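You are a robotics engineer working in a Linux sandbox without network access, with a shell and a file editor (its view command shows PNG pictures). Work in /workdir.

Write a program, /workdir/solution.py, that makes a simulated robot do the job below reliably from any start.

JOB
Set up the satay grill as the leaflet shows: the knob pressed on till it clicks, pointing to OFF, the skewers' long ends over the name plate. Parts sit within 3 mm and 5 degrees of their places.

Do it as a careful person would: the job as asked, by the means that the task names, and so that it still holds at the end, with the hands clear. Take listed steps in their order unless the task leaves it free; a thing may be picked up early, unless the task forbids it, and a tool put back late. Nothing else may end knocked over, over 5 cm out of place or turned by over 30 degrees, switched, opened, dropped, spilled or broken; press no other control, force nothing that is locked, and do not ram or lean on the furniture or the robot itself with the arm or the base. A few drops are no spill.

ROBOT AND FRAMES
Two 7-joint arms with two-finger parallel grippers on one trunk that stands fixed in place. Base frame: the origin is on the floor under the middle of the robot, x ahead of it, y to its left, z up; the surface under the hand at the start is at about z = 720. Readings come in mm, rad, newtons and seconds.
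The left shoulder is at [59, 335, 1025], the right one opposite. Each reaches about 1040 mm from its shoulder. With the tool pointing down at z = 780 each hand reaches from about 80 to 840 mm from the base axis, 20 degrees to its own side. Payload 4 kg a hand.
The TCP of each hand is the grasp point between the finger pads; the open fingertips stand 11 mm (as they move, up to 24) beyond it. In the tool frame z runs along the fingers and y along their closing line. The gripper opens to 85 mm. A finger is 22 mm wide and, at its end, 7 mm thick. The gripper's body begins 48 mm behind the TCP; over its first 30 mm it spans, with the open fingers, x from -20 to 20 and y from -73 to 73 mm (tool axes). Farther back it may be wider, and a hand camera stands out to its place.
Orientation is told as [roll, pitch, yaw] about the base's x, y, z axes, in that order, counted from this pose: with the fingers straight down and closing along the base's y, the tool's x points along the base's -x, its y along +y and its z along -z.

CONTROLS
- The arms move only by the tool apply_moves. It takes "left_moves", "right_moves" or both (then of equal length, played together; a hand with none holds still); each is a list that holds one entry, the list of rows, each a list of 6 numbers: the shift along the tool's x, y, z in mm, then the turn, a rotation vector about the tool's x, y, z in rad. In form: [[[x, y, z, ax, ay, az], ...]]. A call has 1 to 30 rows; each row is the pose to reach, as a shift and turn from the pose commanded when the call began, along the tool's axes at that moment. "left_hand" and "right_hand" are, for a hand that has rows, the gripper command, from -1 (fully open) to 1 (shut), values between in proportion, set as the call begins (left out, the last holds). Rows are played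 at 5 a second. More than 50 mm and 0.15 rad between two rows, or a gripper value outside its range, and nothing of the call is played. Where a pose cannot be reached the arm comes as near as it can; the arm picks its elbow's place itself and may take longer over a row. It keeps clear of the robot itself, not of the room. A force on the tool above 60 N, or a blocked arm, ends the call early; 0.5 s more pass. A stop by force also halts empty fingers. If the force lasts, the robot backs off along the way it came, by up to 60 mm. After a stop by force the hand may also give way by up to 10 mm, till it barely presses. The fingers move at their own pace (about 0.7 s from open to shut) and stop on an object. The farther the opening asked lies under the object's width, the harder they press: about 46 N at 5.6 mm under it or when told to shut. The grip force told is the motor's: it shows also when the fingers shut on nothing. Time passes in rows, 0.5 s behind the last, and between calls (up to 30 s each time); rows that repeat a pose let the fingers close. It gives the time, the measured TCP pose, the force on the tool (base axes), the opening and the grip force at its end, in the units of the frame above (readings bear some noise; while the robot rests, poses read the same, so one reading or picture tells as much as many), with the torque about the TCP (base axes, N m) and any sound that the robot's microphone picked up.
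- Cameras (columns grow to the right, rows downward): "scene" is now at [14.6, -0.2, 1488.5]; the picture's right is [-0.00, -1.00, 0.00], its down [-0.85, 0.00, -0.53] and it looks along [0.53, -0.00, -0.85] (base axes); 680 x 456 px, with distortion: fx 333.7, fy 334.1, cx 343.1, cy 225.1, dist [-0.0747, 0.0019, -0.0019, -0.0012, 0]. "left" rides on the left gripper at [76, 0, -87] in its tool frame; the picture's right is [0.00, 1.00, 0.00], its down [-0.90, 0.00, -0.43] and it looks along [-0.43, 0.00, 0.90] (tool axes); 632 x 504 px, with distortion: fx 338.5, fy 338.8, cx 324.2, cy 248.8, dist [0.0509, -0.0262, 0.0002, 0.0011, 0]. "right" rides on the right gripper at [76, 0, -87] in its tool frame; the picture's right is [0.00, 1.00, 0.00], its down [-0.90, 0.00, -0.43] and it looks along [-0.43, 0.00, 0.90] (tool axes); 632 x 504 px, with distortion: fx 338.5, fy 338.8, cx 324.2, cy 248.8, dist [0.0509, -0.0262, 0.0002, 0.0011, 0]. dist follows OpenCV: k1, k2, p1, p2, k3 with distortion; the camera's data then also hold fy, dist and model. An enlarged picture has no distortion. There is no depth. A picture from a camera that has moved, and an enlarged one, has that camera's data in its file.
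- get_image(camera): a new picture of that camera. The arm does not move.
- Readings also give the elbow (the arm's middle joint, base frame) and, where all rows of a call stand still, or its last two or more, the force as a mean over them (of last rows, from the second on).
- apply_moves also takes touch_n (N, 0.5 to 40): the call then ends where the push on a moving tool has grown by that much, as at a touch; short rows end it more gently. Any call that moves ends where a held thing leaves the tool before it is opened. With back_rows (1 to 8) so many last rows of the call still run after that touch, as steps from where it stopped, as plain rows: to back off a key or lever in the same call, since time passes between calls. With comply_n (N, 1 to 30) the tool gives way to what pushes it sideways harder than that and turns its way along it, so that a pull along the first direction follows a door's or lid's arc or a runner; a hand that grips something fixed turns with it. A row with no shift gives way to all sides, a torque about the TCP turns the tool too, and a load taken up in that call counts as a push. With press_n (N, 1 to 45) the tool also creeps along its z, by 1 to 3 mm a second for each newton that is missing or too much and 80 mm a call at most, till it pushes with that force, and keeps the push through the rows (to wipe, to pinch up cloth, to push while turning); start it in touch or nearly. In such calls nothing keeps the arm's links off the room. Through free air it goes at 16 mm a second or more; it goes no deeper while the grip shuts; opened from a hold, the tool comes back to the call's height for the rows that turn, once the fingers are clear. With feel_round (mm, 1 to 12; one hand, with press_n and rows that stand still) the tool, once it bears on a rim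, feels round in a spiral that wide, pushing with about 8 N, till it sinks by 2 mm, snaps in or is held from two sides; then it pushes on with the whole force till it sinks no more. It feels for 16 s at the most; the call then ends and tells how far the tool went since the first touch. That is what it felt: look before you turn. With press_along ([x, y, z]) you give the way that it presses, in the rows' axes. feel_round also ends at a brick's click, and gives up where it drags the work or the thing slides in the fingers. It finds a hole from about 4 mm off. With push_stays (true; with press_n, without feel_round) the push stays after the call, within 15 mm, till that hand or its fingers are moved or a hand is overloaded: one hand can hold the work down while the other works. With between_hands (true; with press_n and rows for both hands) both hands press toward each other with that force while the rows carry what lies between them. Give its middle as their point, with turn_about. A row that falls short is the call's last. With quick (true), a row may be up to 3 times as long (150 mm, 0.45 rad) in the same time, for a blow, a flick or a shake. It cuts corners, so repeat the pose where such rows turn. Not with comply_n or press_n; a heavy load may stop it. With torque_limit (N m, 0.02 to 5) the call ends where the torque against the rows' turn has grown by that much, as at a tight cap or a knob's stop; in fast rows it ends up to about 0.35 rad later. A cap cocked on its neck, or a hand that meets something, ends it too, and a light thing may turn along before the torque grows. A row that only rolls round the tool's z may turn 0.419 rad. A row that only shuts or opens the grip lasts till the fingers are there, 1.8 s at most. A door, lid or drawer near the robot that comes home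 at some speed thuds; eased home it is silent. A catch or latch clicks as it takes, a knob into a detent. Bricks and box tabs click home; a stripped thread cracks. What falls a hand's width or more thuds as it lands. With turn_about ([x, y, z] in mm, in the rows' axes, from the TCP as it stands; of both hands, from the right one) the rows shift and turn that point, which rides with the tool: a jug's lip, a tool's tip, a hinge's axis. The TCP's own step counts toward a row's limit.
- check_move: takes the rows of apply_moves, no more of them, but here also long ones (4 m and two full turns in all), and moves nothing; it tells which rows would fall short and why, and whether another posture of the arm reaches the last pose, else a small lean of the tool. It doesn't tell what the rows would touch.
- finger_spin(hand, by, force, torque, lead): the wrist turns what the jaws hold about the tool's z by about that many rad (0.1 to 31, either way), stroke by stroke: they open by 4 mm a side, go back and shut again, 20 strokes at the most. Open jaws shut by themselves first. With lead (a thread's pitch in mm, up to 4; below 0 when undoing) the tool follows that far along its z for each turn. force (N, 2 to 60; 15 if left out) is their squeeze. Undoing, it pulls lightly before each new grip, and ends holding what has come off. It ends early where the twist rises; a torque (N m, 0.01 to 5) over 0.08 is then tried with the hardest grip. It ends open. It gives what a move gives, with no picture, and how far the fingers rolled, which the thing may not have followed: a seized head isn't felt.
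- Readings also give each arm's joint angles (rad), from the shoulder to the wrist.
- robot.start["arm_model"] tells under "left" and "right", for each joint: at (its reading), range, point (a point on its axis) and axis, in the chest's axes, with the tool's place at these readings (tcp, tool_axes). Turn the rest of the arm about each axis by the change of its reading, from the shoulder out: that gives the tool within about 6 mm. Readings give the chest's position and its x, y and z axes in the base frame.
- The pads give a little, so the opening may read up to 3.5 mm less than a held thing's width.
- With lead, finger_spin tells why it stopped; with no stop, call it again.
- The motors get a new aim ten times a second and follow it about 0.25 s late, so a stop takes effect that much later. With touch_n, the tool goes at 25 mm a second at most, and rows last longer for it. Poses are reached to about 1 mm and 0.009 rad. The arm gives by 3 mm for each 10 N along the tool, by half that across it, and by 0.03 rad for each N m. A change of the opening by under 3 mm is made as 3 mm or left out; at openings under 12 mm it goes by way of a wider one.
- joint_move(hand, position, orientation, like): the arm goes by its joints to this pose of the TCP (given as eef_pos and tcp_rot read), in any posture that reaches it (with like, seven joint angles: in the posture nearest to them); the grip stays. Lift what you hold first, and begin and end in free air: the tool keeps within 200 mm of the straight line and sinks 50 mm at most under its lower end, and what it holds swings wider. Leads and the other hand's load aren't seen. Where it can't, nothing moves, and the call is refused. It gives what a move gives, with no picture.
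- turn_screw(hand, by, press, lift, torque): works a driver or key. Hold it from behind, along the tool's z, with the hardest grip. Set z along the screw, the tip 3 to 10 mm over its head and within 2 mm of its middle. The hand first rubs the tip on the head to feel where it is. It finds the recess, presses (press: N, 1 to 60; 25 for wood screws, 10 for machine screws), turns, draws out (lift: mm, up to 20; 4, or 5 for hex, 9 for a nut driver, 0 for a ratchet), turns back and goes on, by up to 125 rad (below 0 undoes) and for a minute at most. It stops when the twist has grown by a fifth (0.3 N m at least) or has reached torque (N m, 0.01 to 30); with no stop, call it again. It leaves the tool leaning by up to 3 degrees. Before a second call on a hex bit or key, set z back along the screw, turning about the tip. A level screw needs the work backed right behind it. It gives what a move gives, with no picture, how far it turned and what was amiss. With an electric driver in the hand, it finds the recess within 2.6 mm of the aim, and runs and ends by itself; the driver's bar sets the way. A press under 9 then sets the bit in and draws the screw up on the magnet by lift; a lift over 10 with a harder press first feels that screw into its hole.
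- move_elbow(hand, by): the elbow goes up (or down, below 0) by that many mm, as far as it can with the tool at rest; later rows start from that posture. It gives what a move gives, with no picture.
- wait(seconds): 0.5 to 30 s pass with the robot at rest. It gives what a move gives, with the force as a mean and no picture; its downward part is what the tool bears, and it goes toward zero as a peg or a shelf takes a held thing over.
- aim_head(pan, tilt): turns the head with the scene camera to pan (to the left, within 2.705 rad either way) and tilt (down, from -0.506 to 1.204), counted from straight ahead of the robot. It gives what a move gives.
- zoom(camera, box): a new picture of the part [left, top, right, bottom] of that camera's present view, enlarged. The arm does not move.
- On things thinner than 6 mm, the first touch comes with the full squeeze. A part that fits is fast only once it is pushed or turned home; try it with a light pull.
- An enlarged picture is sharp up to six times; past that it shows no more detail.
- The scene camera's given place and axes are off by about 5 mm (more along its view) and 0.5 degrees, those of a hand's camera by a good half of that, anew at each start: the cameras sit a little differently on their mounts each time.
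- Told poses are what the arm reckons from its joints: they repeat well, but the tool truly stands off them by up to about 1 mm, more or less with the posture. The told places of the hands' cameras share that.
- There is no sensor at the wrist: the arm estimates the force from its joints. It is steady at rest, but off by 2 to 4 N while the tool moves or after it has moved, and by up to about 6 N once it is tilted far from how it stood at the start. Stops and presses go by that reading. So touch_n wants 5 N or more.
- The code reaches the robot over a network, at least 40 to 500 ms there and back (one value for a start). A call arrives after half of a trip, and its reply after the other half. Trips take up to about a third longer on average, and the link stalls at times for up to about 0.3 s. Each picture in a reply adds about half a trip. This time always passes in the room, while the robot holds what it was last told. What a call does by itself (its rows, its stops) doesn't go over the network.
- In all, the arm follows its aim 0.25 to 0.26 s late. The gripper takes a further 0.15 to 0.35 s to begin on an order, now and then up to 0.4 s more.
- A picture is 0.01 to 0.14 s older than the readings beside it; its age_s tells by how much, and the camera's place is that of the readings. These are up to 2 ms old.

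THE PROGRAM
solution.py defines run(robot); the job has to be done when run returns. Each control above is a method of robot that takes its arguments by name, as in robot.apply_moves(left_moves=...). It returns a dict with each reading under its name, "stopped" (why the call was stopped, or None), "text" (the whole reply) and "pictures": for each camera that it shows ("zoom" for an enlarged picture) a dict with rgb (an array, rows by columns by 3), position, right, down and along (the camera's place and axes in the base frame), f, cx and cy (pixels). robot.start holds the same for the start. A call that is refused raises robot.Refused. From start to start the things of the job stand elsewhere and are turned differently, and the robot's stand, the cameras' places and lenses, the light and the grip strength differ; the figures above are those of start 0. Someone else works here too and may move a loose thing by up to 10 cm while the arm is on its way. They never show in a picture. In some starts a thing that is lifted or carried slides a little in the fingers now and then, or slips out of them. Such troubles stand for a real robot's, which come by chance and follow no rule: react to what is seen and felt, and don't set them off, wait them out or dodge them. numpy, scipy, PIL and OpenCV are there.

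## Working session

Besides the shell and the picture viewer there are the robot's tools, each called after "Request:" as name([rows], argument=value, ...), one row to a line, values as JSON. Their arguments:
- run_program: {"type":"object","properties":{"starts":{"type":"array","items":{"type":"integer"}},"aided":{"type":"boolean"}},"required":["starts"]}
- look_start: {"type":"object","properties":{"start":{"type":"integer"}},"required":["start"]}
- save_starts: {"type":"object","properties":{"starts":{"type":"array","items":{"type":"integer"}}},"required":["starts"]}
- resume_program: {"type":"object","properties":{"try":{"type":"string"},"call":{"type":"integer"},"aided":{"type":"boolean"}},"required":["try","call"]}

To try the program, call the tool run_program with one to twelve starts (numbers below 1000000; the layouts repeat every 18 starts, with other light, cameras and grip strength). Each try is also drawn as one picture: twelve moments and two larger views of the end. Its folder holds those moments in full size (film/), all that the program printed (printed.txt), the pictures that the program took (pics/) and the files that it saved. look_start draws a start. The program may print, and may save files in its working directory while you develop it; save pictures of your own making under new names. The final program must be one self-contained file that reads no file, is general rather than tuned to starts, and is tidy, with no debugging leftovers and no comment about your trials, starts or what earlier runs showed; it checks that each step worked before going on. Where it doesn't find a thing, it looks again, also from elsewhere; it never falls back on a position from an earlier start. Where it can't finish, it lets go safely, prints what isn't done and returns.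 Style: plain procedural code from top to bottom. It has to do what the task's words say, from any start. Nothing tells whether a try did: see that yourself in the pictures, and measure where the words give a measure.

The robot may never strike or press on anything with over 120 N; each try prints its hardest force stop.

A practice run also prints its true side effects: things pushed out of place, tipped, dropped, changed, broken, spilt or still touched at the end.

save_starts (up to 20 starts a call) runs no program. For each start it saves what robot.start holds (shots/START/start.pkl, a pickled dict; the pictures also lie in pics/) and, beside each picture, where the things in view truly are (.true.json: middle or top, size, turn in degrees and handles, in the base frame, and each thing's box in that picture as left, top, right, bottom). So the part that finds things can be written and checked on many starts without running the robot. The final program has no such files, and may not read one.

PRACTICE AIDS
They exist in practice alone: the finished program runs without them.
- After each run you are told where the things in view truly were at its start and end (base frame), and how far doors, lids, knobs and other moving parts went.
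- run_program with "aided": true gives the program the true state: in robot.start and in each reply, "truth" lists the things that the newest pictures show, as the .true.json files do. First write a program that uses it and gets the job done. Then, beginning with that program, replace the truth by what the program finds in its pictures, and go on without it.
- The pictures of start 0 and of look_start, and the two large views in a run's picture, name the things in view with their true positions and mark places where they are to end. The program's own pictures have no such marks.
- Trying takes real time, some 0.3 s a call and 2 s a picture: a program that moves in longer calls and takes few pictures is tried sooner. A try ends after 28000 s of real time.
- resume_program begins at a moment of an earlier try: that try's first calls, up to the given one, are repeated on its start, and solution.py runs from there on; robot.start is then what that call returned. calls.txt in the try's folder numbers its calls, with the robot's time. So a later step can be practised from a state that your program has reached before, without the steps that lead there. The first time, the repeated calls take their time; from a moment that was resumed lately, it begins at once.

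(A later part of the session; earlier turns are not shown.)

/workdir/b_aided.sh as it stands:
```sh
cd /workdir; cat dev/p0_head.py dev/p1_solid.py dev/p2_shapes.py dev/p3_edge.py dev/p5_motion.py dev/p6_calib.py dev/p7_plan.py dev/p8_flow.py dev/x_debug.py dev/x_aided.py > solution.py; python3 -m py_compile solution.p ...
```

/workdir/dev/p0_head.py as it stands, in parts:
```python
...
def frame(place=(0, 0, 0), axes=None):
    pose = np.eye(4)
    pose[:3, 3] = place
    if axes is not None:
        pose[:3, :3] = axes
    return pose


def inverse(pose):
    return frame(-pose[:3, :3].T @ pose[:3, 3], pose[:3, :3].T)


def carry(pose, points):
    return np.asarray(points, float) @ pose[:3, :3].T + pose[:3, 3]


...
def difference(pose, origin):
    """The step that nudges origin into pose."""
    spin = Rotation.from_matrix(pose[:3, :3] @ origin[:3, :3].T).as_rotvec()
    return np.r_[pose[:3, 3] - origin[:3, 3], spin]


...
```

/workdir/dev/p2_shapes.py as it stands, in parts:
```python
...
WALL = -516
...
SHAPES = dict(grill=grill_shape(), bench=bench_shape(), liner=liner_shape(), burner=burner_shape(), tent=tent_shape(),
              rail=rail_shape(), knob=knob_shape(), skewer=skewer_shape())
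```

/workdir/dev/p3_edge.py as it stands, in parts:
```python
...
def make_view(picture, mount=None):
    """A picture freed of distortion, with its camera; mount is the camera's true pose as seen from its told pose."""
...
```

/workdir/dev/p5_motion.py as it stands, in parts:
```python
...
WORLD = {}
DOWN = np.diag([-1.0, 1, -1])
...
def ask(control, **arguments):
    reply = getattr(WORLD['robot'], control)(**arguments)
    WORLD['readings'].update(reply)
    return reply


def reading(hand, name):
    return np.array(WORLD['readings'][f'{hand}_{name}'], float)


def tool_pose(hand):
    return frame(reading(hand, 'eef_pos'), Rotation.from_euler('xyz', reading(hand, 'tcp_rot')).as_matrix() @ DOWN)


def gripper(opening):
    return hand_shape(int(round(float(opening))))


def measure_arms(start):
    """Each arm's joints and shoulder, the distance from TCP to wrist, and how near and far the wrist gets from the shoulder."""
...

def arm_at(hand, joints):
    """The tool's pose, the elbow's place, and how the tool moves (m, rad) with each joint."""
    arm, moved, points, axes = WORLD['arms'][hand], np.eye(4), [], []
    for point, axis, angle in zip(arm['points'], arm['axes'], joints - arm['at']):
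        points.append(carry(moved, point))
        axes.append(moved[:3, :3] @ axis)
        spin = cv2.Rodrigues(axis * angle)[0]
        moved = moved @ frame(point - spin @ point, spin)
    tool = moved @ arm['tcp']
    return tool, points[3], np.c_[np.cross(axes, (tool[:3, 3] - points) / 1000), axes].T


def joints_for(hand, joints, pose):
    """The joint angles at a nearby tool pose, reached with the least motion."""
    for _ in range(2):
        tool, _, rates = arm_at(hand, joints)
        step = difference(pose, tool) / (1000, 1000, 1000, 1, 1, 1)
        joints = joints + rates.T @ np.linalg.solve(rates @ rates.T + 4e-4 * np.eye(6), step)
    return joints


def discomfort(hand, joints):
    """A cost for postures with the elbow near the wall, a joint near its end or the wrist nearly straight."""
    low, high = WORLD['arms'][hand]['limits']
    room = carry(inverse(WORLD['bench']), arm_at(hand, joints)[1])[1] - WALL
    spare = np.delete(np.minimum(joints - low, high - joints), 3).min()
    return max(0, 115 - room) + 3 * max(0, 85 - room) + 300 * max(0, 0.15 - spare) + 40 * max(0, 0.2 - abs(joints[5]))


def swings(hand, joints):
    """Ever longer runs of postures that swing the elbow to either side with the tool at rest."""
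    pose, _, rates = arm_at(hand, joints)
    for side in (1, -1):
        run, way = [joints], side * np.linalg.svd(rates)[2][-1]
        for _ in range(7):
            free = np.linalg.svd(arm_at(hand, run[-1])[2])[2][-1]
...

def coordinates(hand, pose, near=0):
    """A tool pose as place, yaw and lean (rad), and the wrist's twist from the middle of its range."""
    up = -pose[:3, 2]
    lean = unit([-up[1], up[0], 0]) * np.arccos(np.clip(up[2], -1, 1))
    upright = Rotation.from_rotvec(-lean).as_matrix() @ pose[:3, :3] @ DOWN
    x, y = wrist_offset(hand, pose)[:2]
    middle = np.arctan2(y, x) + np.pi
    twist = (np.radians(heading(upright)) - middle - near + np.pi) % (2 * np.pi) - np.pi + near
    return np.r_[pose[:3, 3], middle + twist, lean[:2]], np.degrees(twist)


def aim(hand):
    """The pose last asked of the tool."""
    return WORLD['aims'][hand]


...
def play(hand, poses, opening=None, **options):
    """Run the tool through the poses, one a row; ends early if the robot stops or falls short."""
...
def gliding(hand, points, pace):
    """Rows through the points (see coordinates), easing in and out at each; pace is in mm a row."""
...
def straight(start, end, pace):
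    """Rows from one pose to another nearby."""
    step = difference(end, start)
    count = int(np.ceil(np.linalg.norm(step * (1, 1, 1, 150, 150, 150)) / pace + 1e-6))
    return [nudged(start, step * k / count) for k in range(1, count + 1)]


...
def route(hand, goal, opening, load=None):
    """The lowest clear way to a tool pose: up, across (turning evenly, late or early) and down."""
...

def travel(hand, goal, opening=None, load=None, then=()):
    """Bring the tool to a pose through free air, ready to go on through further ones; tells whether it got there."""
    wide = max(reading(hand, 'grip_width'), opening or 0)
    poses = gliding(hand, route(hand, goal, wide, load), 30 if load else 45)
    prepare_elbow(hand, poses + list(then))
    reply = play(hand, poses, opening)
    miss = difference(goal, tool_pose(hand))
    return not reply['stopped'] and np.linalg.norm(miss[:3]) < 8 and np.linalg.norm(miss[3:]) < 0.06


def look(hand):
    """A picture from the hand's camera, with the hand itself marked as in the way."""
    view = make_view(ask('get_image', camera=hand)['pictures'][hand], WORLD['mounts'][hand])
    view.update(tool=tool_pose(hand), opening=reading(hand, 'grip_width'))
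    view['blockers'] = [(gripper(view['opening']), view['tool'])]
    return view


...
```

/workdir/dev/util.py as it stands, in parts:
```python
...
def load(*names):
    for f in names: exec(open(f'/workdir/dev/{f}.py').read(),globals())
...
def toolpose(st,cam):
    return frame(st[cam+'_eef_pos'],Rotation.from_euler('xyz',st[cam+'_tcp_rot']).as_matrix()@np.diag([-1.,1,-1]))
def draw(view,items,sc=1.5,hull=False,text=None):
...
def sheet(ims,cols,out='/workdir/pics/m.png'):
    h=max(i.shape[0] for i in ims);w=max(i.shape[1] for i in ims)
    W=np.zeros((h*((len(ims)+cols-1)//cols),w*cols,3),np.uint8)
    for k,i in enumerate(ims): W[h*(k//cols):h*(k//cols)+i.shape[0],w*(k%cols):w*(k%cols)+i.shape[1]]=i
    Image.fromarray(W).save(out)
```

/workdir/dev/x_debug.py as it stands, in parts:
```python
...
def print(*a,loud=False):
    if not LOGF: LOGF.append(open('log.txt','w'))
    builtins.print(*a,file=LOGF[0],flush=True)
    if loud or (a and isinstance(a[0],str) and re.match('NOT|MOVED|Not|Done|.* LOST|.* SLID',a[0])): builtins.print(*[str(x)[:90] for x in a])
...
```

```bash
cd /workdir; cat > dev/lg.py <<'E'
import sys,re
L=open(f'/workdir/runs/{sys.argv[1]}/log.txt').read().split('\n')
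a,b=int(sys.argv[2]),int(sys.argv[3]);w=int(sys.argv[4]) if len(sys.argv)>4 else 260
for i in range(a-1,min(b,len(L))):
    l=re.sub(r"'(stops so far|hardest press)[^']*',? ?",'',L[i]);l=re.sub(r' +',' ',l).replace('[ ','[').replace(' ]',']').replace(' []','').replace(', ',' ').replace("'",'').replace('right','R').replace('left','L')
    print(i+1,l[:w])
E
grep -n "joint_move\|NOT\|LOST" runs/011_start{18,25,24}/log.txt | cut -c1-230; python3 dev/lg.py 011_start24 40 62
```

```text
runs/011_start18/log.txt:1:   [1.6] joint_move right [ 507.3 -306.9 1029.1] [507.0, -306.5, 1029.2] like [-0.47  0.47 -0.81  1.46  0.34  1.36  2.79] [-0.48  0.47 -0.83  1.46  0.35  1.36  2.78] [222.2, -422.0, 1402.2] []
runs/011_start18/log.txt:27:   [74.0] joint_move right [ 538.9 -432.9  848.5] [539.0, -432.9, 848.8] like [-0.01  0.49  0.26  2.24  0.75 -0.18 -0.78] [-0.04  0.48  0.23  2.24  0.69 -0.17 -0.71] [257.0, -343.1, 1396.0] []
runs/011_start18/log.txt:28:   [75.3] joint_move right [ 539.  -432.9  848.8] [538.9, -432.9, 848.7] like [ 0.07  0.5   0.38  2.24  0.93 -0.22 -0.97] [ 0.04  0.49  0.33  2.24  0.87 -0.2  -0.9 ] [261.0, -328.0, 1394.1] []
runs/011_start18/log.txt:29:   [76.5] joint_move right [ 538.9 -432.9  848.7] [538.9, -432.8, 848.7] like [ 0.18  0.52  0.52  2.24  1.08 -0.28 -1.13] [ 0.13  0.51  0.46  2.24  1.02 -0.26 -1.06] [265.9, -308.9, 1391.1] []
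runs/011_start18/log.txt:30:   [77.8] joint_move right [ 538.9 -432.8  848.7] [538.8, -433.0, 848.6] like [ 0.3   0.56  0.7   2.25  1.19 -0.37 -1.26] [ 0.25  0.54  0.62  2.25  1.15 -0.33 -1.21] [274.1, -283.1, 1384.0] []
runs/011_start18/log.txt:52:   [116.2] joint_move right [585.2  13.5 876.2] [585.4, 13.4, 876.2] like [ 0.88  0.98  0.76  1.01  2.52 -1.36 -1.81] [ 0.89  0.98  0.78  1.02  2.5  -1.36 -1.8 ] [288.1, -60.9, 1255.0] []
runs/011_start18/log.txt:53:   [117.4] joint_move right [585.4  13.4 876.2] [585.1, 13.5, 875.8] like [ 0.95  1.03  0.96  1.02  2.35 -1.42 -1.73] [ 0.95  1.03  0.97  1.02  2.34 -1.43 -1.73] [280.1, -38.9, 1236.1] []
runs/011_start18/log.txt:54:   [118.7] joint_move right [585.1  13.5 875.8] [585.4, 13.9, 875.9] like [ 0.99  1.1   1.17  1.02  2.18 -1.51 -1.66] [ 0.99  1.1   1.16  1.02  2.18 -1.51 -1.67] [273.9, -18.9, 1210.8] []
runs/011_start18/log.txt:55:   [119.9] joint_move right [585.4  13.9 875.9] [585.3, 13.6, 876.1] like [ 1.03  1.18  1.37  1.02  2.01 -1.61 -1.6 ] [ 1.02  1.17  1.34  1.02  2.03 -1.6  -1.62] [271.9, -2.0, 1183.0] []
runs/011_start18/log.txt:56:   [121.2] joint_move right [585.3  13.6 876.1] [585.1, 13.4, 876.1] like [ 1.04  1.27  1.56  1.02  1.84 -1.72 -1.57] [ 1.04  1.24  1.5   1.02  1.89 -1.69 -1.58] [272.0, 9.1, 1156.0] []
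runs/011_start18/log.txt:57:   [122.5] joint_move right [585.1  13.4 876.1] [584.8, 13.6, 875.4] like [ 1.04  1.35  1.75  1.02  1.66 -1.84 -1.55] [ 1.04  1.35  1.73  1.03  1.68 -1.82 -1.56] [279.1, 19.1, 1112.0] []
runs/011_start18/log.txt:58:   [123.7] joint_move right [584.8  13.6 875.4] [585.1, 13.3, 875.4] like [ 1.02  1.44  1.94  1.02  1.48 -1.96 -1.55] [ 1.03  1.41  1.88  1.03  1.55 -1.91 -1.56] [286.9, 19.0, 1085.1] []
runs/011_start18/log.txt:64:   [132.5] joint_move right [479.4  10.3 875.8] [479.2, 10.5, 876.0] like [ 1.23  1.56  2.13  1.44  1.5  -2.13 -3.07] [ 1.28  1.44  1.94  1.44  1.66 -1.96 -3.06] [192.0, 67.1, 1073.9] []
runs/011_start18/log.txt:70:   [138.8] joint_move right [479.1  10.6 876. ] [479.1, 10.6, 876.0] like [ 1.24  1.55  2.11  1.44  1.51 -2.12 -3.07] [ 1.28  1.44  1.94  1.44  1.66 -1.96 -3.06] [192.0, 67.1, 1073.9] []
runs/011_start18/log.txt:76:   [144.8] joint_move right [479.1  10.6 876. ] [479.1, 10.6, 876.0] like [ 1.24  1.55  2.11  1.44  1.51 -2.12 -3.07] [ 1.28  1.44  1.94  1.44  1.66 -1.96 -3.06] [192.0, 67.1, 1073.9] []
runs/011_start18/log.txt:80:NOT DONE burner
runs/011_start18/log.txt:244:rail LOST #58
runs/011_start18/log.txt:272:   [474.9] joint_move right [523.4  19.1 954. ] [523.1, 19.3, 953.8] like [ 1.11  0.89  1.09  1.13  2.39 -1.51 -1.75] [ 1.11  0.89  1.09  1.13  2.39 -1.51 -1.75] [214.9, -38.9, 1285.9] []
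runs/011_start18/log.txt:273:   [476.1] joint_move right [523.1  19.3 953.8] [523.3, 19.4, 953.6] like [ 1.15  0.97  1.29  1.13  2.23 -1.6  -1.67] [ 1.15  0.96  1.27  1.13  2.25 -1.59 -1.68] [210.0, -15.0, 1260.1] []
runs/011_start18/log.txt:274:   [477.4] joint_move right [523.3  19.4 953.6] [523.1, 19.8, 953.7] like [ 1.18  1.06  1.49  1.13  2.08 -1.71 -1.6 ] [ 1.18  1.04  1.46  1.13  2.1  -1.69 -1.62] [210.1, 5.0, 1230.0] []
runs/011_start18/log.txt:275:   [478.6] joint_move right [523.1  19.8 953.7] [523.3, 19.6, 953.9] like [ 1.18  1.16  1.68  1.13  1.92 -1.83 -1.55] [ 1.18  1.13  1.63  1.13  1.95 -1.8  -1.57] [216.0, 21.2, 1197.1] []
runs/011_start18/log.txt:276:   [479.9] joint_move right [523.3  19.6 953.9] [523.2, 19.0, 953.2] like [ 1.17  1.25  1.87  1.13  1.75 -1.96 -1.52] [ 1.18  1.23  1.81  1.13  1.8  -1.92 -1.53] [226.0, 32.0, 1161.1] []
runs/011_start18/log.txt:277:   [480.8] joint_move right [523.2  19.  953.2] [523.2, 19.3, 953.3] like [ 1.13  1.35  2.05  1.13  1.59 -2.09 -1.51] [ 1.18  1.2   1.76  1.14  1.85 -1.88 -1.54] [222.1, 30.0, 1171.0] []
runs/011_start18/log.txt:278:   [481.8] joint_move right [523.2  19.3 953.3] [522.9, 19.0, 952.9] like [ 1.08  1.43  2.23  1.13  1.41 -2.22 -1.53] [ 1.18  1.23  1.81  1.14  1.81 -1.92 -1.53] [224.8, 32.9, 1161.0] []
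runs/011_start18/log.txt:284:   [490.6] joint_move right [437.3 -80.7 875.3] [437.3, -80.4, 875.5] like [ 1.25  1.27  1.83  1.95  1.72 -1.85 -3.08] [ 1.21  1.42  1.97  1.94  1.64 -2.05 -3.06] [221.0, 55.0, 1083.9] []
runs/011_start25/log.txt:22:   [84.7] joint_move right [ 554.3 -330.1 1015.1] [554.4, -330.3, 1015.2] like [ 0.52  0.53  0.51  1.37  0.1   1.33 -1.65] [ 0.5   0.52  0.49  1.36  0.11  1.33 -1.66] [249.9, -231.9, 1386.9] []
runs/011_start25/log.txt:206:   [448.7] joint_move right [573.6  18.1 953.1] [573.3, 18.2, 953.1] like [ 0.49  0.84 -0.25  0.9   0.18  1.42  0.89] [ 0.5   0.84 -0.25  0.88  0.18  1.43  0.88] [338.0, -185.0, 1305.1] []
runs/011_start25/log.txt:207:   [450.5] joint_move right [573.3  18.2 953.1] [573.2, 18.0, 952.9] like [ 0.58  0.82 -0.03  0.9   0.02  1.41  0.97] [ 0.57  0.83 -0.04  0.89  0.03  1.42  0.96] [323.1, -165.8, 1309.0] []
runs/011_start25/log.txt:208:   [452.2] joint_move right [573.2  18.  952.9] [573.0, 17.6, 952.9] like [ 0.66  0.82  0.19  0.91 -0.15  1.42  1.06] [ 0.66  0.83  0.18  0.9  -0.13  1.43  1.05] [308.1, -143.9, 1308.9] []
runs/011_start25/log.txt:240:   [511.6] joint_move right [ 595.3 -177.2  892.4] [595.8, -177.0, 892.4] like [-0.05  1.17 -1.02  0.77 -2.43 -1.81  2.52] [-0.05  1.17 -1.04  0.77 -2.42 -1.81  2.52] [444.8, -357.2, 1193.1] []
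runs/011_start25/log.txt:241:   [513.2] joint_move right [ 595.8 -177.   892.4] [596.1, -176.8, 892.3] like [-0.08  1.23 -1.24  0.77 -2.26 -1.87  2.45] [-0.07  1.23 -1.24  0.77 -2.26 -1.87  2.45] [452.9, -368.0, 1170.0] []
runs/011_start25/log.txt:242:   [514.9] joint_move right [ 596.1 -176.8  892.3] [596.0, -176.6, 892.1] like [-0.09  1.3  -1.45  0.77 -2.08 -1.95  2.39] [-0.08  1.29 -1.41  0.77 -2.11 -1.93  2.4 ] [460.0, -374.0, 1147.1] []
runs/011_start25/log.txt:243:   [516.5] joint_move right [ 596.  -176.6  892.1] [595.9, -176.5, 892.1] like [-0.08  1.37 -1.65  0.77 -1.9  -2.03  2.35] [-0.08  1.35 -1.6   0.77 -1.95 -2.01  2.36] [467.0, -375.8, 1121.9] []
runs/011_start25/log.txt:244:   [517.8] joint_move right [ 595.9 -176.5  892.1] [596.0, -176.5, 892.1] like [-0.07  1.44 -1.86  0.77 -1.72 -2.12  2.32] [-0.08  1.38 -1.67  0.77 -1.89 -2.04  2.35] [469.0, -375.1, 1112.3] []
runs/011_start25/log.txt:245:   [518.9] joint_move right [ 596.  -176.5  892.1] [596.1, -176.6, 892.4] like [-0.04  1.5  -2.06  0.78 -1.53 -2.21  2.3 ] [-0.08  1.38 -1.67  0.77 -1.89 -2.04  2.35] [469.0, -375.1, 1112.3] []
runs/011_start25/log.txt:246:   [520.1] joint_move right [ 596.1 -176.6  892.4] [596.0, -176.6, 892.3] like [ 0.    1.56 -2.26  0.78 -1.34 -2.3   2.31] [-0.08  1.38 -1.67  0.77 -1.89 -2.04  2.35] [469.0, -375.1, 1112.3] []
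runs/011_start25/log.txt:248:NOTE 523.2 the right upper arm leant on something, up to 82 N
runs/011_start25/log.txt:249:NOTE 523.2 stopped in row 7 (right hand): the arm was blocked (upper arm on something outside); the commanded pose is now the measured one
runs/011_start25/log.txt:304:NOT DONE skewer
runs/011_start24/log.txt:26:   [77.6] joint_move right [ 552.6 -431.1  839.5] [552.8, -431.1, 839.0] like [ 0.29  0.68  0.77  2.36  0.77 -0.72 -0.53] [ 0.24  0.66  0.69  2.36  0.73 -0.69 -0.46] [316.1, -274.1, 1353.9] []
runs/011_start24/log.txt:51:   [120.8] joint_move right [684.9  -7.5 877.9] [685.1, -6.2, 878.7] like [ 0.57  1.09  0.61  0.67  2.42 -1.44 -1.76] [ 0.57  1.09  0.61  0.68  2.42 -1.44 -1.75] [378.9, -133.1, 1215.8] []
runs/011_start24/log.txt:52:   [122.2] joint_move right [685.1  -6.2 878.7] [684.8, -6.2, 878.4] like [ 0.62  1.12  0.82  0.68  2.24 -1.49 -1.71] [ 0.62  1.12  0.82  0.68  2.23 -1.49 -1.7 ] [375.1, -114.0, 1203.1] []
runs/011_start24/log.txt:53:   [123.6] joint_move right [684.8  -6.2 878.4] [684.7, -6.0, 877.5] like [ 0.67  1.17  1.03  0.68  2.05 -1.56 -1.67] [ 0.66  1.16  1.02  0.68  2.05 -1.55 -1.66] [372.1, -98.3, 1185.9] []
runs/011_start24/log.txt:54:   [125.0] joint_move right [684.7  -6.  877.5] [684.9, -5.7, 877.3] like [ 0.7   1.22  1.24  0.68  1.86 -1.63 -1.64] [ 0.69  1.21  1.21  0.69  1.88 -1.62 -1.64] [371.1, -85.0, 1167.0] []
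runs/011_start24/log.txt:55:   [126.3] joint_move right [684.9  -5.7 877.3] [684.6, -6.2, 877.0] like [ 0.72  1.27  1.45  0.69  1.67 -1.71 -1.63] [ 0.71  1.26  1.39  0.69  1.72 -1.69 -1.62] [371.9, -75.9, 1146.9] []
runs/011_start24/log.txt:56:   [127.7] joint_move right [684.6  -6.2 877. ] [684.4, -6.1, 876.9] like [ 0.72  1.33  1.65  0.69  1.47 -1.79 -1.63] [ 0.72  1.32  1.58  0.69  1.54 -1.76 -1.62] [374.9, -70.1, 1125.0] []
runs/011_start24/log.txt:57:   [129.1] joint_move right [684.4  -6.1 876.9] [684.7, -6.5, 876.8] like [ 0.71  1.39  1.85  0.69  1.27 -1.87 -1.66] [ 0.72  1.38  1.79  0.69  1.33 -1.85 -1.64] [380.8, -67.9, 1098.1] []
runs/011_start24/log.txt:63:   [137.9] joint_move right [582.9   0.1 877.7] [583.0, -0.2, 877.4] like [ 1.02  1.43  1.91  1.15  1.47 -1.95 -3.06] [ 1.03  1.38  1.81  1.15  1.56 -1.88 -3.06] [285.0, 18.0, 1100.0] []
runs/011_start24/log.txt:69:   [144.7] joint_move right [582.    0.4 877.5] [581.2, 0.7, 877.7] like [ 1.01  1.45  1.95  1.16  1.43 -1.98 -3.08] [ 1.04  1.37  1.79  1.16  1.57 -1.87 -3.06] [282.0, 19.1, 1104.0] []
runs/011_start24/log.txt:75:   [151.4] joint_move right [581.1   0.5 877.3] [580.9, 0.6, 877.2] like [ 1.01  1.46  1.97  1.16  1.4  -2.   -3.08] [ 1.04  1.35  1.77  1.16  1.6  -1.85 -3.06] [279.9, 19.0, 1109.1] []
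runs/011_start24/log.txt:79:NOT DONE burner
40 liner grill #23 [-0.3 0.29 -0.06] [-0. 0. -0.02] [0.61 1073.67]
41  [106.5] R n=7 {} pos [683.7 -9.8 813.9] rot [0.002 0.195 -1.567] F [-0.2 0.0 -2.3] w 12.0 40.0 elb -152.1 q [0.51 1.11 0.34 0.78 2.62 -1.24 -1.76] 
42  [107.8] R n=3 {} pos [684.8 -10.0 813.0] rot [0.002 0.196 -1.576] F [-0.7 0.0 -1.8] w 12.0 39.8 elb -150.9 q [0.51 1.12 0.35 0.78 2.62 -1.24 -1.77] 
43  [109.1] R n=3 {} pos [684.8 -9.9 812.7] rot [0.0 0.185 -1.576] F [-1.2 0.0 -2.1] w 12.0 40.1 elb -149.9 q [0.51 1.12 0.35 0.77 2.62 -1.25 -1.78] 
44  [111.5] R n=9 {touch_n: 9} pos [685.1 -10.2 793.7] rot [0.002 0.183 -1.576] F [-0.3 -0.9 0.5] w 12.0 40.1 elb -147.1 q [0.51 1.14 0.35 0.79 2.62 -1.21 -1.76] 
45 liner down #23 [0.1 0.49 1.01] [0.09 -0.43 -0.2]
46  [113.6] R n=5 {R_hand: 0.51} pos [685.1 -10.3 792.5] rot [0.002 0.185 -1.576] F [0.8 -1.1 -0.9] w 21.2 0.1 elb -147.0 q [0.51 1.14 0.35 0.79 2.62 -1.21 -1.76] 
47  [116.4] R n=10 {touch_n: 15} pos [684.9 -17.9 833.9] rot [0.002 0.185 -1.576] F [-0.4 -1.6 -1.9] w 21.2 0.1 elb -153.1 q [0.51 1.09 0.37 0.77 2.62 -1.28 -1.77] 
48  [118.3] R n=6 {R_hand: -1.0} pos [685.1 -6.3 878.4] rot [0.002 0.185 -1.576] F [-0.4 -0.7 -1.8] w 84.8 0.1 elb -153.1 q [0.52 1.07 0.4 0.67 2.61 -1.39 -1.82] 
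49 liner grill #24 [-0.31 -0.45 0.14] [0.01 0. 0.01] [0.61 3330.89]
50 == liner located #24 [-0.42 0.32 0.09] [0.04 -0.11 -0.25] est-truth [-0. 0.1 1.1] truth [685.0 -5.0 764.0] -90.0 0 cpu 7.9
51  [120.8] joint_move R [684.9 -7.5 877.9] [685.1 -6.2 878.7] like [0.57 1.09 0.61 0.67 2.42 -1.44 -1.76] [0.57 1.09 0.61 0.68 2.42 -1.44 -1.75] [378.9 -133.1 1215.8]
52  [122.2] joint_move R [685.1 -6.2 878.7] [684.8 -6.2 878.4] like [0.62 1.12 0.82 0.68 2.24 -1.49 -1.71] [0.62 1.12 0.82 0.68 2.23 -1.49 -1.7] [375.1 -114.0 1203.1]
53  [123.6] joint_move R [684.8 -6.2 878.4] [684.7 -6.0 877.5] like [0.67 1.17 1.03 0.68 2.05 -1.56 -1.67] [0.66 1.16 1.02 0.68 2.05 -1.55 -1.66] [372.1 -98.3 1185.9]
54  [125.0] joint_move R [684.7 -6. 877.5] [684.9 -5.7 877.3] like [0.7 1.22 1.24 0.68 1.86 -1.63 -1.64] [0.69 1.21 1.21 0.69 1.88 -1.62 -1.64] [371.1 -85.0 1167.0]
55  [126.3] joint_move R [684.9 -5.7 877.3] [684.6 -6.2 877.0] like [0.72 1.27 1.45 0.69 1.67 -1.71 -1.63] [0.71 1.26 1.39 0.69 1.72 -1.69 -1.62] [371.9 -75.9 1146.9]
56  [127.7] joint_move R [684.6 -6.2 877.] [684.4 -6.1 876.9] like [0.72 1.33 1.65 0.69 1.47 -1.79 -1.63] [0.72 1.32 1.58 0.69 1.54 -1.76 -1.62] [374.9 -70.1 1125.0]
57  [129.1] joint_move R [684.4 -6.1 876.9] [684.7 -6.5 876.8] like [0.71 1.39 1.85 0.69 1.27 -1.87 -1.66] [0.72 1.38 1.79 0.69 1.33 -1.85 -1.64] [380.8 -67.9 1098.1]
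58  [132.4] R n=27 {R_hand: -1.0} pos [582.7 0.4 877.8] rot [-0.098 -0.003 3.095] F [-1.0 -0.3 0.1] w 84.8 0.1 elb 16.9 q [1.04 1.33 1.73 1.16 1.63 -1.82 -3.06] [R hand out of reach approached as far as the arm can: row 13 (row 13: joint 7 at its end (1 is at the
59 == burner located #25 [-34.55 -196.71 -26.61] [0.04 -0. 0.01] est-truth [-0.6 -0.3 0.3] truth [489.0 30.0 756.0] -90.0 0 cpu 8.5
60 burner plan #25 (np.float64(12.7) [488.29 10.3 776.96] [-0.03 -0.02 89.83] 27)
61  [135.3] R n=5 {R_hand: 0.36} pos [583.0 0.1 877.7] rot [-0.098 -0.005 3.096] F [-1.0 -0.4 0.1] w 27.6 0.0 elb 16.9 q [1.04 1.33 1.72 1.15 1.63 -1.82 -3.06] 
62  [136.4] R n=15 {R_hand: 0.36} pos [582.9 0.1 877.7] rot [-0.098 -0.005 3.096] F [-1.0 -0.3 0.0] w 27.6 0.1 elb 16.9 q [1.04 1.33 1.72 1.15 1.63 -1.82 -3.06] [R hand out of reach approached as far as the arm can: row 1 (row 1: joint 7 at its end (1 is at the s
```

```bash
cd /workdir; python3 - <<'E'
s=open('dev/p5_motion.py').read()
a=s.index('def arm_at');b=s.index('def coordinates')
s=s[:a]+'''def arm_at(hand, joints):
    """The tool's pose and the elbow's distance from the wall, and how each of them changes (m, rad) with the joints."""
    arm, moved, points, axes = WORLD['arms'][hand], np.eye(4), [], []
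    for point, axis, angle in zip(arm['points'], arm['axes'], joints - arm['at']):
        points.append(carry(moved, point))
        axes.append(moved[:3, :3] @ axis)
        spin = cv2.Rodrigues(axis * angle)[0]
        moved = moved @ frame(point - spin @ point, spin)
    tool = moved @ arm['tcp']
    room = carry(inverse(WORLD['bench']), points[3])[1] - WALL
    room_rates = np.cross(axes, (points[3] - points) / 1000) @ WORLD['bench'][:3, 1] * (np.arange(7) < 3)
    return tool, room, np.c_[np.cross(axes, (tool[:3, 3] - points) / 1000), axes].T, room_rates


def postures(hand, poses, guided):
    """The joint angles along the poses, each with the elbow's room. By itself the arm moves as little as it can;
    guided, it also keeps its forearm untwisted and its elbow off the wall."""
    joints, result = reading(hand, 'joint angles'), []
    for pose in poses:
        for _ in range(2):
            tool, room, rates, room_rates = arm_at(hand, joints)
            weights = np.r_[[1] * 6, [0.02] * 7, 0.012 * guided, 0.2 * guided * (room < 130)]
            rows = np.r_[rates, np.eye(7), [np.eye(7)[4], room_rates]]
            wanted = np.r_[difference(pose, tool) / np.repeat([1000, 1], 3), [0] * 7, -joints[4], (130 - room) / 1000]
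            joints = joints + np.linalg.lstsq(rows * weights[:, None], wanted * weights, rcond=None)[0]
        result.append((joints, room))
    return result


def awkward(hand, joints, room):
    """Whether the elbow is near the wall, the wrist nearly straight, the forearm twisted or the last joint at its end."""
    return room < 100 or abs(joints[5]) < 0.2 or abs(joints[4]) > 1.1 or abs(joints[6]) > WORLD['arms'][hand]['limits'][1, 6] - 0.1


'''+s[b:]
a=s.index('def travel');b=s.index('def look')
s=s[:a]+'''def guide(hand, poses):
    """Run the tool through the poses by short joint moves, in postures of the program's own choice."""
    poses = poses + poses[-1:] * 8
    last, first = reading(hand, 'joint angles'), 0
    for k, (joints, _) in enumerate(postures(hand, poses, True)):
        if np.linalg.norm(joints - last) > 0.28 or k == len(poses) - 1:
            angles = Rotation.from_matrix(poses[k][:3, :3] @ DOWN).as_euler('xyz')
            try:
                reply = ask('joint_move', hand=hand, position=poses[k][:3, 3].tolist(), orientation=angles.tolist(), like=joints.tolist())
                WORLD['aims'][hand] = tool_pose(hand)
            except WORLD['robot'].Refused:
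                reply = play(hand, poses[first:k + 1])
            last, first = joints, k + 1
            if reply['stopped']:
                break
    return reply


def travel(hand, goal, opening=None, load=None, then=()):
    """Bring the tool to a pose through free air, ready to go on through further ones; tells whether it got there."""
    wide = max(reading(hand, 'grip_width'), opening or 0)
    poses = gliding(hand, route(hand, goal, wide, load), 30 if load else 45)
    if any(awkward(hand, *posture) for posture in postures(hand, poses + list(then), False)):
        if guide(hand, poses)['stopped']:
            return False
        poses = straight(aim(hand), goal, 12) + [goal] * 3
    reply = play(hand, poses, opening)
    miss = difference(goal, tool_pose(hand))
    return not reply['stopped'] and np.linalg.norm(miss[:3]) < 8 and np.linalg.norm(miss[3:]) < 0.06


'''+s[b:]
open('dev/p5_motion.py','w').write(s)
E
sh b_aided.sh; export OMP_NUM_THREADS=1 OPENBLAS_NUM_THREADS=1; cat > dev/k3.py <<'E'
exec(open('/workdir/dev/util.py').read());load('p0_head','p1_solid','p2_shapes','p3_edge','p5_motion')
np.set_printoptions(suppress=True,linewidth=200,precision=2)
S=pickle.load(open('/workdir/shots/6/start.pkl','rb'));WORLD['arms']=measure_arms(S)
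L=pickle.load(open('/workdir/runs/011_start24/log.pkl','rb'))
for i,j in((19,20),(20,21),(20,23)):
    WORLD.update(readings=L[i]['st'],bench=L[j]['grill']);WORLD['aims']=dict(right=tool_pose('right'))
    P=gliding('right',[coordinates('right',toolpose(L[j]['st'],'right'))[0]],45);t=time.time()
    A=postures('right',P+P[-1:]*8,False);B=postures('right',P+P[-1:]*8,True);print(time.time()-t)
    for a,b in list(zip(A,B))[::3]: print(a[0],round(a[1]),b[0],round(b[1]))
E
python3 dev/k3.py
```

```text
0.0406489372253418
[ 0.3   0.6   0.21  1.21  0.22  1.36 -1.68] 254 [ 0.32  0.6   0.26  1.21  0.2   1.36 -1.66] 257
[ 0.21  0.48  0.13  1.52  0.28  1.01 -1.39] 226 [ 0.32  0.49  0.3   1.52  0.18  0.99 -1.31] 246
[ 0.1   0.42  0.06  1.79  0.36  0.65 -1.11] 202 [ 0.29  0.43  0.33  1.8   0.17  0.62 -0.94] 233
[ 0.    0.41  0.06  2.03  0.53  0.26 -0.89] 184 [ 0.18  0.41  0.29  2.04  0.13  0.22 -0.51] 215
[ 0.18  0.5   0.45  2.25  0.74 -0.27 -0.72] 219 [-0.07  0.47  0.12  2.24  0.16 -0.2  -0.11] 174
[ 0.21  0.65  0.65  2.36  0.7  -0.67 -0.43] 237 [-0.25  0.57  0.01  2.34  0.2  -0.5   0.18] 131
[ 0.21  0.65  0.65  2.36  0.7  -0.67 -0.43] 237 [-0.26  0.57  0.    2.34  0.19 -0.5   0.19] 126
[ 0.21  0.65  0.65  2.36  0.7  -0.67 -0.43] 237 [-0.26  0.57  0.    2.34  0.19 -0.5   0.2 ] 126
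[ 0.21  0.65  0.65  2.36  0.7  -0.67 -0.43] 237 [-0.26  0.57  0.    2.34  0.19 -0.5   0.2 ] 126
0.023042917251586914
[ 0.13  0.61  0.52  2.29  0.77 -0.51 -0.48] 217 [ 0.05  0.59  0.41  2.29  0.68 -0.47 -0.37] 207
[-0.69  0.78 -0.7   1.8   0.87  0.55 -0.37] -19 [-0.36  0.65 -0.17  1.81  0.11  0.39  0.27] 58
[-0.68  0.88 -0.76  1.61  0.77  0.78 -0.25] -19 [-0.21  0.73  0.05  1.63 -0.16  0.62  0.49] 124
[-0.68  0.88 -0.76  1.61  0.77  0.78 -0.25] -19 [-0.21  0.73  0.05  1.64 -0.16  0.62  0.49] 126
[-0.68  0.88 -0.76  1.61  0.77  0.78 -0.25] -19 [-0.21  0.73  0.05  1.64 -0.16  0.62  0.49] 126
[-0.68  0.88 -0.76  1.61  0.77  0.78 -0.25] -19 [-0.21  0.73  0.05  1.64 -0.16  0.62  0.49] 126
0.03556251525878906
[ 0.22  0.61  0.58  2.33  0.68 -0.56 -0.39] 237 [ 0.15  0.59  0.47  2.32  0.6  -0.52 -0.29] 228
[ 0.07  0.53  0.02  2.07  1.07  0.04 -0.57] 219 [0.1  0.54 0.06 2.07 0.38 0.02 0.1 ] 205
[-0.21  0.74 -0.69  1.71  0.9   0.63 -0.07] 122 [ 0.16  0.63 -0.09  1.73  0.19  0.45  0.5 ] 220
[-0.08  0.96 -0.87  1.29  0.79  1.01  0.38] 153 [ 0.24  0.8  -0.17  1.3   0.1   0.85  0.83] 252
[ 0.15  1.18 -0.96  0.73  0.74  1.38  0.84] 235 [ 0.33  1.05 -0.23  0.74  0.05  1.27  1.1 ] 299
[ 0.18  1.2  -0.96  0.65  0.74  1.42  0.89] 251 [ 0.35  1.08 -0.2   0.67  0.02  1.32  1.13] 310
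[ 0.18  1.2  -0.96  0.65  0.74  1.42  0.89] 251 [ 0.35  1.08 -0.19  0.67  0.01  1.32  1.14] 311
[ 0.18  1.2  -0.96  0.65  0.74  1.42  0.89] 251 [ 0.35  1.08 -0.19  0.67  0.    1.32  1.14] 312
```

```bash
cd /workdir; python3 - <<'E'
s=open('dev/p5_motion.py').read()
s=s.replace("0.2 * guided * (room < 130)]","0.005 * guided * max(0, 160 - room)]").replace("(130 - room) / 1000","(160 - room) / 1000").replace("""    for pose in poses:
        for _ in range(2):
            tool, room""","""    for pose in poses:
        for _ in range(3):
            tool, room""")
open('dev/p5_motion.py','w').write(s)
E
sh b_aided.sh; export OMP_NUM_THREADS=1 OPENBLAS_NUM_THREADS=1; python3 dev/k3.py | sed -n 11,17p; python3 dev/lg.py 011_start18 196 252 200 | grep -v "touch_n: 9} pos.*xx"
```

```text
0.036444902420043945
[ 0.13  0.61  0.52  2.29  0.77 -0.51 -0.48] 214 [ 0.01  0.58  0.35  2.28  0.63 -0.45 -0.31] 195
[-0.65  0.76 -0.62  1.79  0.78  0.51 -0.3 ] 11 [-0.2   0.65  0.07  1.81 -0.27  0.4   0.61] 132
[-0.65  0.85 -0.69  1.62  0.69  0.74 -0.19] -6 [-0.16  0.73  0.13  1.64 -0.25  0.63  0.56] 139
[-0.65  0.85 -0.69  1.62  0.69  0.74 -0.19] -6 [-0.16  0.73  0.13  1.64 -0.25  0.63  0.56] 139
[-0.65  0.85 -0.69  1.62  0.69  0.74 -0.19] -6 [-0.16  0.73  0.13  1.64 -0.25  0.63  0.56] 139
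[-0.65  0.85 -0.69  1.62  0.69  0.74 -0.19] -6 [-0.16  0.73  0.13  1.64 -0.25  0.63  0.56] 139
196  [345.1] R n=8 {touch_n: 9} pos [523.0 -7.5 861.5] rot [0.005 0.021 -1.576] F [-0.9 2.9 2.9] w 10.0 43.8 elb -62.0 q [1.01 0.86 0.79 1.37 2.5 -1.16 -1.72] ["stopped in row 4 (R hand): the force on the
197 rail down #52 [0.58 0.02 16.39] [0.26 0.16 -0.18]
198  [346.4] R n=3 {touch_n: 15} pos [523.3 -5.5 860.6] rot [-0.002 0.026 -1.567] F [-2.5 2.4 1.0] w 10.0 43.7 elb -63.1 q [1. 0.86 0.78 1.36 2.49 -1.17 -1.71] 
199  [347.8] R n=4 {touch_n: 9} pos [523.3 -5.6 866.6] rot [-0.002 0.026 -1.567] F [-1.8 3.0 -1.3] w 10.0 44.2 elb -64.0 q [1. 0.85 0.79 1.35 2.5 -1.18 -1.71] 
200 rail SLID 53 [-2.07 -0.19 3.54] [-0.01 -1.96 -0.13]
201 rail held #53 [-2.07 -0.19 3.54] [-0.01 -1.96 -0.13] [0.56 632.8] est-truth [0. 4.3 8.8] truth [523.0 -5.0 851.0] -90.0 0
202 rail grill #53 [-0.41 0.02 1.25] [0.01 -0.03 -0.03] [0.53 626.22]
203  [349.2] R n=3 {} pos [523.2 -6.4 859.8] rot [-0.002 0.051 -1.565] F [-1.8 5.1 3.3] w 10.0 43.7 elb -67.0 q [0.99 0.85 0.78 1.38 2.48 -1.15 -1.68] 
204  [350.4] R n=3 {} pos [522.8 -6.6 856.7] rot [0.0 0.061 -1.564] F [0.0 8.5 -0.2] w 10.0 44.1 elb -69.1 q [0.99 0.85 0.77 1.4 2.46 -1.14 -1.67] 
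205  [351.6] R n=3 {} pos [522.2 -7.4 857.5] rot [0.002 0.066 -1.562] F [0.5 12.1 -0.9] w 10.0 43.9 elb -70.0 q [0.99 0.84 0.77 1.41 2.46 -1.13 -1.66] 
206  [353.4] R n=8 {touch_n: 9} pos [522.2 -7.6 848.8] rot [0.0 0.066 -1.564] F [0.2 0.5 0.9] w 10.0 43.3 elb -67.0 q [0.98 0.86 0.76 1.41 2.45 -1.11 -1.66] ["stopped in row 6 (R hand): the force on the t
207 rail down #53 [-2.55 -0.91 7.35] [-0.05 0.77 0.33]
208  [354.8] R n=4 {touch_n: 15} pos [522.2 -7.5 857.7] rot [0.002 0.066 -1.568] F [2.2 4.6 -2.8] w 10.0 43.8 elb -68.9 q [0.99 0.84 0.77 1.4 2.46 -1.13 -1.66] 
209  [356.2] R n=4 {touch_n: 9} pos [523.4 -10.3 863.2] rot [0.002 0.056 -1.572] F [-0.4 1.9 -1.6] w 10.0 43.4 elb -69.9 q [0.99 0.84 0.78 1.4 2.47 -1.15 -1.68] 
210 rail SLID 54 [0.52 0.05 -1.42] [0. -5.93 -0.04]
211 rail held #54 [0.52 0.05 -1.42] [0. -5.93 -0.04] [0.51 666.16] est-truth [0.2 5.6 7.1] truth [523.0 -10.0 848.0] -90.0 0
212 rail grill #54 [-0.17 -0.74 0.28] [0.01 -0.01 0.07] [0.55 728.83]
213  [357.9] R n=4 {} pos [523.3 -12.0 860.9] rot [0.0 0.154 -1.566] F [-0.4 3.3 4.9] w 10.0 43.5 elb -88.8 q [0.93 0.8 0.73 1.47 2.4 -1.09 -1.57] 
214  [359.1] R n=3 {} pos [523.3 -12.0 860.9] rot [0.0 0.155 -1.566] F [-2.3 2.9 10.2] w 10.0 43.8 elb -88.8 q [0.93 0.8 0.73 1.47 2.4 -1.09 -1.57] 
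215  [360.3] R n=3 {} pos [523.3 -12.0 860.9] rot [0.0 0.157 -1.565] F [-3.7 1.7 15.0] w 10.0 43.4 elb -88.8 q [0.93 0.8 0.73 1.47 2.39 -1.09 -1.57] 
216  [361.7] R n=9 {touch_n: 9} pos [523.4 -12.1 860.8] rot [0.002 0.163 -1.567] F [-0.2 2.2 0.1] w 10.0 43.6 elb -90.0 q [0.93 0.8 0.73 1.47 2.39 -1.08 -1.56] ["stopped in row 3 (R hand): the force on th
217 rail down #54 [-0.42 0.12 19.44] [0.07 0.4 0.]
218  [362.9] R n=3 {touch_n: 15} pos [523.5 -12.0 860.8] rot [0.004 0.163 -1.565] F [-0.9 2.7 4.5] w 10.0 44.2 elb -90.0 q [0.93 0.8 0.73 1.47 2.39 -1.08 -1.56] 
219  [364.1] R n=3 {touch_n: 9} pos [522.9 -12.5 860.8] rot [-0.003 0.159 -1.569] F [0.9 3.6 1.9] w 10.0 44.0 elb -88.9 q [0.93 0.8 0.73 1.47 2.39 -1.09 -1.57] 
220 rail SLID 55 [-1.49 -0.19 6.47] [0. 1.54 0.13]
221 rail held #55 [-1.49 -0.19 6.47] [0. 1.54 0.13] [0.51 598.78] est-truth [-0.5 5.3 13.8] truth [523.0 -10.0 846.0] -90.0 0
222 rail grill #55 [-0.91 -0.24 1.12] [0.01 -0.02 0.11] [0.58 620.48]
223  [365.8] R n=4 {} pos [522.9 -12.0 860.7] rot [0.002 0.136 -1.569] F [-2.7 3.2 20.2] w 10.0 43.8 elb -85.2 q [0.95 0.81 0.74 1.46 2.41 -1.09 -1.59] 
224  [367.0] R n=3 {} pos [523.0 -11.9 860.6] rot [0.002 0.129 -1.569] F [-7.4 2.1 34.5] w 10.0 44.0 elb -82.8 q [0.95 0.81 0.75 1.45 2.41 -1.1 -1.6] 
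225  [368.2] R n=3 {} pos [523.7 -12.7 846.6] rot [0.002 0.124 -1.569] F [-4.4 4.3 27.0] w 9.5 43.9 elb -79.3 q [0.95 0.83 0.74 1.46 2.4 -1.07 -1.58] 
226  [369.6] R n=6 {touch_n: 9} pos [523.5 -15.0 846.5] rot [-0.005 0.124 -1.566] F [0.2 2.4 1.6] w 9.5 44.0 elb -79.8 q [0.94 0.83 0.74 1.46 2.4 -1.08 -1.58] ["stopped in row 4 (R hand): the force on the
227 rail down #55 [2.04 0.68 10.48] [-0.34 -0.3 0.2]
228  [371.0] R n=4 {touch_n: 15} pos [522.7 -13.6 851.6] rot [0.004 0.115 -1.574] F [0.1 2.3 -1.3] w 9.5 43.9 elb -78.1 q [0.96 0.83 0.75 1.46 2.41 -1.08 -1.6] 
229  [374.6] R n=14 {} pos [475.6 11.8 791.6] rot [0.007 0.115 -1.572] F [-1.4 3.2 0.5] w 9.5 44.3 elb -51.9 q [1.05 0.87 0.71 1.61 2.32 -0.91 -1.58] 
230  [375.8] R n=13 {touch_n: 9} pos [476.0 11.0 790.9] rot [0.014 0.113 -1.577] F [-1.3 1.2 0.7] w 9.5 44.0 elb -51.2 q [1.06 0.87 0.71 1.62 2.32 -0.9 -1.58] ["stopped in row 3 (R hand): the force on the
231  [378.0] R n=5 {R_hand: 0.55} pos [472.8 11.9 792.5] rot [0.012 0.114 -1.58] F [-6.3 0.8 5.0] w 18.0 0.0 elb -50.9 q [1.06 0.87 0.71 1.62 2.32 -0.9 -1.59] 
232  [380.7] R n=10 {touch_n: 15} pos [475.7 7.0 832.7] rot [0.005 0.115 -1.58] F [-0.2 1.6 0.7] w 18.8 0.1 elb -64.0 q [1.07 0.81 0.76 1.59 2.38 -0.99 -1.62] 
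233  [392.6] R n=10 {R_hand: -1.0} pos [442.7 42.6 864.4] rot [0.274 0.002 -1.566] F [0.0 2.2 3.0] w 85.2 0.1 elb -33.9 q [1.47 0.78 0.96 1.7 2.52 -0.79 -1.89] 
234 == rail located #56 [-19.58 -49.92 -85.19] [0.03 -0.06 -0.51] est-truth [0.4 -0.2 0.4] truth [473.0 15.0 748.0] -91.0 0 cpu 47.2
235 rail plan #56 (np.float64(78.2) [468.21 14.9 763.46] [12.49 -12.72 -89.99] 17)
236  [405.7] R n=5 {R_hand: 0.6} pos [442.3 42.5 864.3] rot [0.281 0.002 -1.566] F [-1.2 2.6 2.7] w 16.8 0.1 elb -34.2 q [1.48 0.78 0.96 1.71 2.52 -0.78 -1.89] 
237  [407.6] R n=6 {R_hand: 0.6} pos [456.3 14.6 803.5] rot [0.279 -0.002 -1.572] F [0.0 2.2 0.3] w 16.8 0.2 elb -24.8 q [1.35 0.83 0.83 1.8 2.43 -0.61 -1.78] 
238 rail hover #57 [0.23 -0.27 0.12] [0.04 0. -0.04] [0.61 1375.96] est-truth [0.1 -0.4 0.6] truth [473.0 15.0 748.0] -91.0 0
239  [409.2] R n=4 {} pos [461.2 13.9 786.8] rot [0.279 -0.001 -1.581] F [0.9 1.3 1.2] w 16.8 0.1 elb -17.9 q [1.33 0.86 0.81 1.79 2.4 -0.58 -1.76] 
240  [410.4] R n=3 {} pos [460.9 14.9 786.8] rot [0.279 -0.001 -1.581] F [0.6 1.6 0.7] w 16.8 0.1 elb -17.1 q [1.33 0.87 0.81 1.79 2.4 -0.58 -1.76] 
241  [412.8] R n=9 {touch_n: 9} pos [468.1 15.1 763.2] rot [0.279 -0.001 -1.581] F [-1.2 2.4 1.5] w 16.8 0.0 elb -9.9 q [1.29 0.91 0.76 1.78 2.36 -0.54 -1.73] 
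242  [414.8] R n=5 {R_hand: 1.0} pos [468.1 15.2 763.8] rot [0.279 0.0 -1.581] F [-1.0 2.1 1.8] w 10.0 44.0 elb -10.8 q [1.29 0.91 0.76 1.78 2.36 -0.54 -1.73] 
243  [417.6] R n=11 {touch_n: 12} pos [467.8 14.9 805.1] rot [0.279 -0.001 -1.581] F [1.6 2.4 0.8] w 6.0 43.2 elb -20.8 q [1.34 0.85 0.85 1.76 2.42 -0.64 -1.77] 
244 rail LOST #58
245  [419.8] R n=5 {R_hand: 0.6} pos [467.7 14.8 805.0] rot [0.279 -0.001 -1.581] F [1.7 2.5 2.0] w 16.8 0.0 elb -20.8 q [1.34 0.85 0.85 1.76 2.42 -0.64 -1.77] 
246  [422.4] R n=10 {touch_n: 15} pos [457.0 15.2 845.6] rot [0.279 -0.001 -1.581] F [0.7 1.1 2.0] w 16.8 0.0 elb -36.7 q [1.4 0.78 0.92 1.76 2.5 -0.71 -1.83] 
247  [433.1] R n=5 {R_hand: -1.0} pos [440.3 38.3 864.4] rot [0.279 0.002 -1.579] F [0.1 2.1 0.1] w 85.2 0.0 elb -36.2 q [1.48 0.77 0.96 1.72 2.52 -0.78 -1.91] 
248 == rail located #59 [-18.66 -43.3 -85.15] [0.06 -0.06 -0.97] est-truth [-0. -0.1 0.5] truth [480.0 14.0 748.0] -91.0 0 cpu 66.9
249 rail plan #59 (np.float64(77.2) [474.82 14.01 763.5] [12.47 -12.81 -90.44] 17)
250  [444.8] R n=5 {R_hand: 0.6} pos [440.3 38.3 864.4] rot [0.279 0.002 -1.579] F [0.1 2.1 0.0] w 16.8 0.0 elb -36.2 q [1.48 0.77 0.96 1.72 2.52 -0.78 -1.91] 
251  [446.6] R n=6 {R_hand: 0.6} pos [463.4 14.7 803.7] rot [0.277 0.0 -1.59] F [0.0 2.1 0.9] w 16.8 0.1 elb -21.1 q [1.35 0.85 0.85 1.78 2.41 -0.63 -1.78] 
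252 rail hover #60 [0.35 0.09 0.28] [0.01 -0.05 0.05] [0.56 1378.13] est-truth [0.1 -0.4 0.8] truth [480.0 14.0 748.0] -91.0 0
```

```bash
cd /workdir; python3 dev/lg.py 011_start18 183 195 200; cat > dev/ov.py <<'E'
exec(open('/workdir/dev/util.py').read());load('p0_head','p1_solid','p2_shapes','p3_edge','p5_motion')
L=pickle.load(open('/workdir/runs/'+sys.argv[1]+'/log.pkl','rb'));ims=[]
for i in map(int,sys.argv[4:]):
    p=L[i];c=p['cam'];v=make_view(p,p['mounts'].get(c))
    if c!='scene': v['blockers']=[(gripper(p['st'][c+'_grip_width']),toolpose(p['st'],c))]
    it=[(SHAPES['grill' if w=='grill' else f[0]],f[1]) for w,f in p.get('fits',{}).items()]
    ims.append(draw(v,it,float(sys.argv[3]),text=f"{i} {p['tag']}"))
sheet(ims,int(sys.argv[2]))
E
python3 dev/ov.py 011_start18 2 1.2 51 52 53 54
```

```text
183  [327.4] R n=4 {} pos [463.6 20.0 786.5] rot [0.283 -0.002 -1.572] F [-0.3 1.2 3.6] w 16.8 0.1 elb -20.9 q [1.31 0.86 0.77 1.78 2.45 -0.56 -1.8] 
184  [329.8] R n=9 {touch_n: 9} pos [470.9 20.4 764.0] rot [0.283 -0.002 -1.572] F [-0.8 2.2 1.6] w 16.8 0.0 elb -13.9 q [1.27 0.9 0.73 1.76 2.41 -0.52 -1.77] 
185  [331.7] R n=5 {R_hand: 1.0} pos [470.6 20.4 764.3] rot [0.283 0.002 -1.573] F [-1.0 0.2 0.8] w 10.0 43.8 elb -14.8 q [1.27 0.9 0.73 1.77 2.41 -0.52 -1.77] 
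186  [334.6] R n=11 {touch_n: 12} pos [470.3 20.1 805.9] rot [0.283 -0.002 -1.573] F [0.6 2.5 -2.1] w 10.0 43.8 elb -25.1 q [1.32 0.84 0.81 1.75 2.46 -0.62 -1.8] 
187 rail held #51 [-0.6 0.17 2.22] [-0.01 0.34 -0.07] [0.62 702.54] est-truth [-0.7 0.4 1.7] truth [475.0 20.0 791.0] -90.0 16
188  [338.7] R n=15 {} pos [523.3 -4.8 869.5] rot [-0.004 -0.003 -1.569] F [1.0 2.3 0.2] w 10.0 43.8 elb -60.1 q [1.01 0.87 0.8 1.32 2.52 -1.21 -1.74] 
189  [339.9] R n=3 {touch_n: 9} pos [523.4 -4.7 869.7] rot [-0.004 -0.003 -1.569] F [1.0 2.3 0.1] w 10.0 43.9 elb -60.1 q [1.01 0.87 0.8 1.32 2.52 -1.21 -1.74] 
190 rail SLID 52 [-1.48 -0.25 3.34] [0.01 -1.37 -0.02]
191 rail held #52 [-1.48 -0.25 3.34] [0.01 -1.37 -0.02] [0.57 683.29] est-truth [0.3 2.4 5.3] truth [523.0 -5.0 854.0] -90.0 0
192 rail grill #52 [-0.19 0.25 1.14] [0.01 -0.03 -0.08] [0.54 716.]
193  [341.4] R n=3 {} pos [523.2 -7.3 862.3] rot [0.005 0.014 -1.574] F [-0.1 2.9 2.2] w 10.0 44.2 elb -61.1 q [1.01 0.86 0.79 1.36 2.5 -1.17 -1.72] 
194  [342.6] R n=3 {} pos [523.1 -7.3 861.9] rot [0.005 0.012 -1.574] F [-0.5 3.6 3.0] w 10.0 43.3 elb -61.0 q [1.01 0.86 0.79 1.36 2.5 -1.17 -1.73] 
195  [343.8] R n=3 {} pos [523.1 -7.2 861.6] rot [0.005 0.016 -1.574] F [-1.2 2.0 5.9] w 10.0 44.2 elb -61.0 q [1.01 0.86 0.79 1.36 2.5 -1.17 -1.72] 
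```

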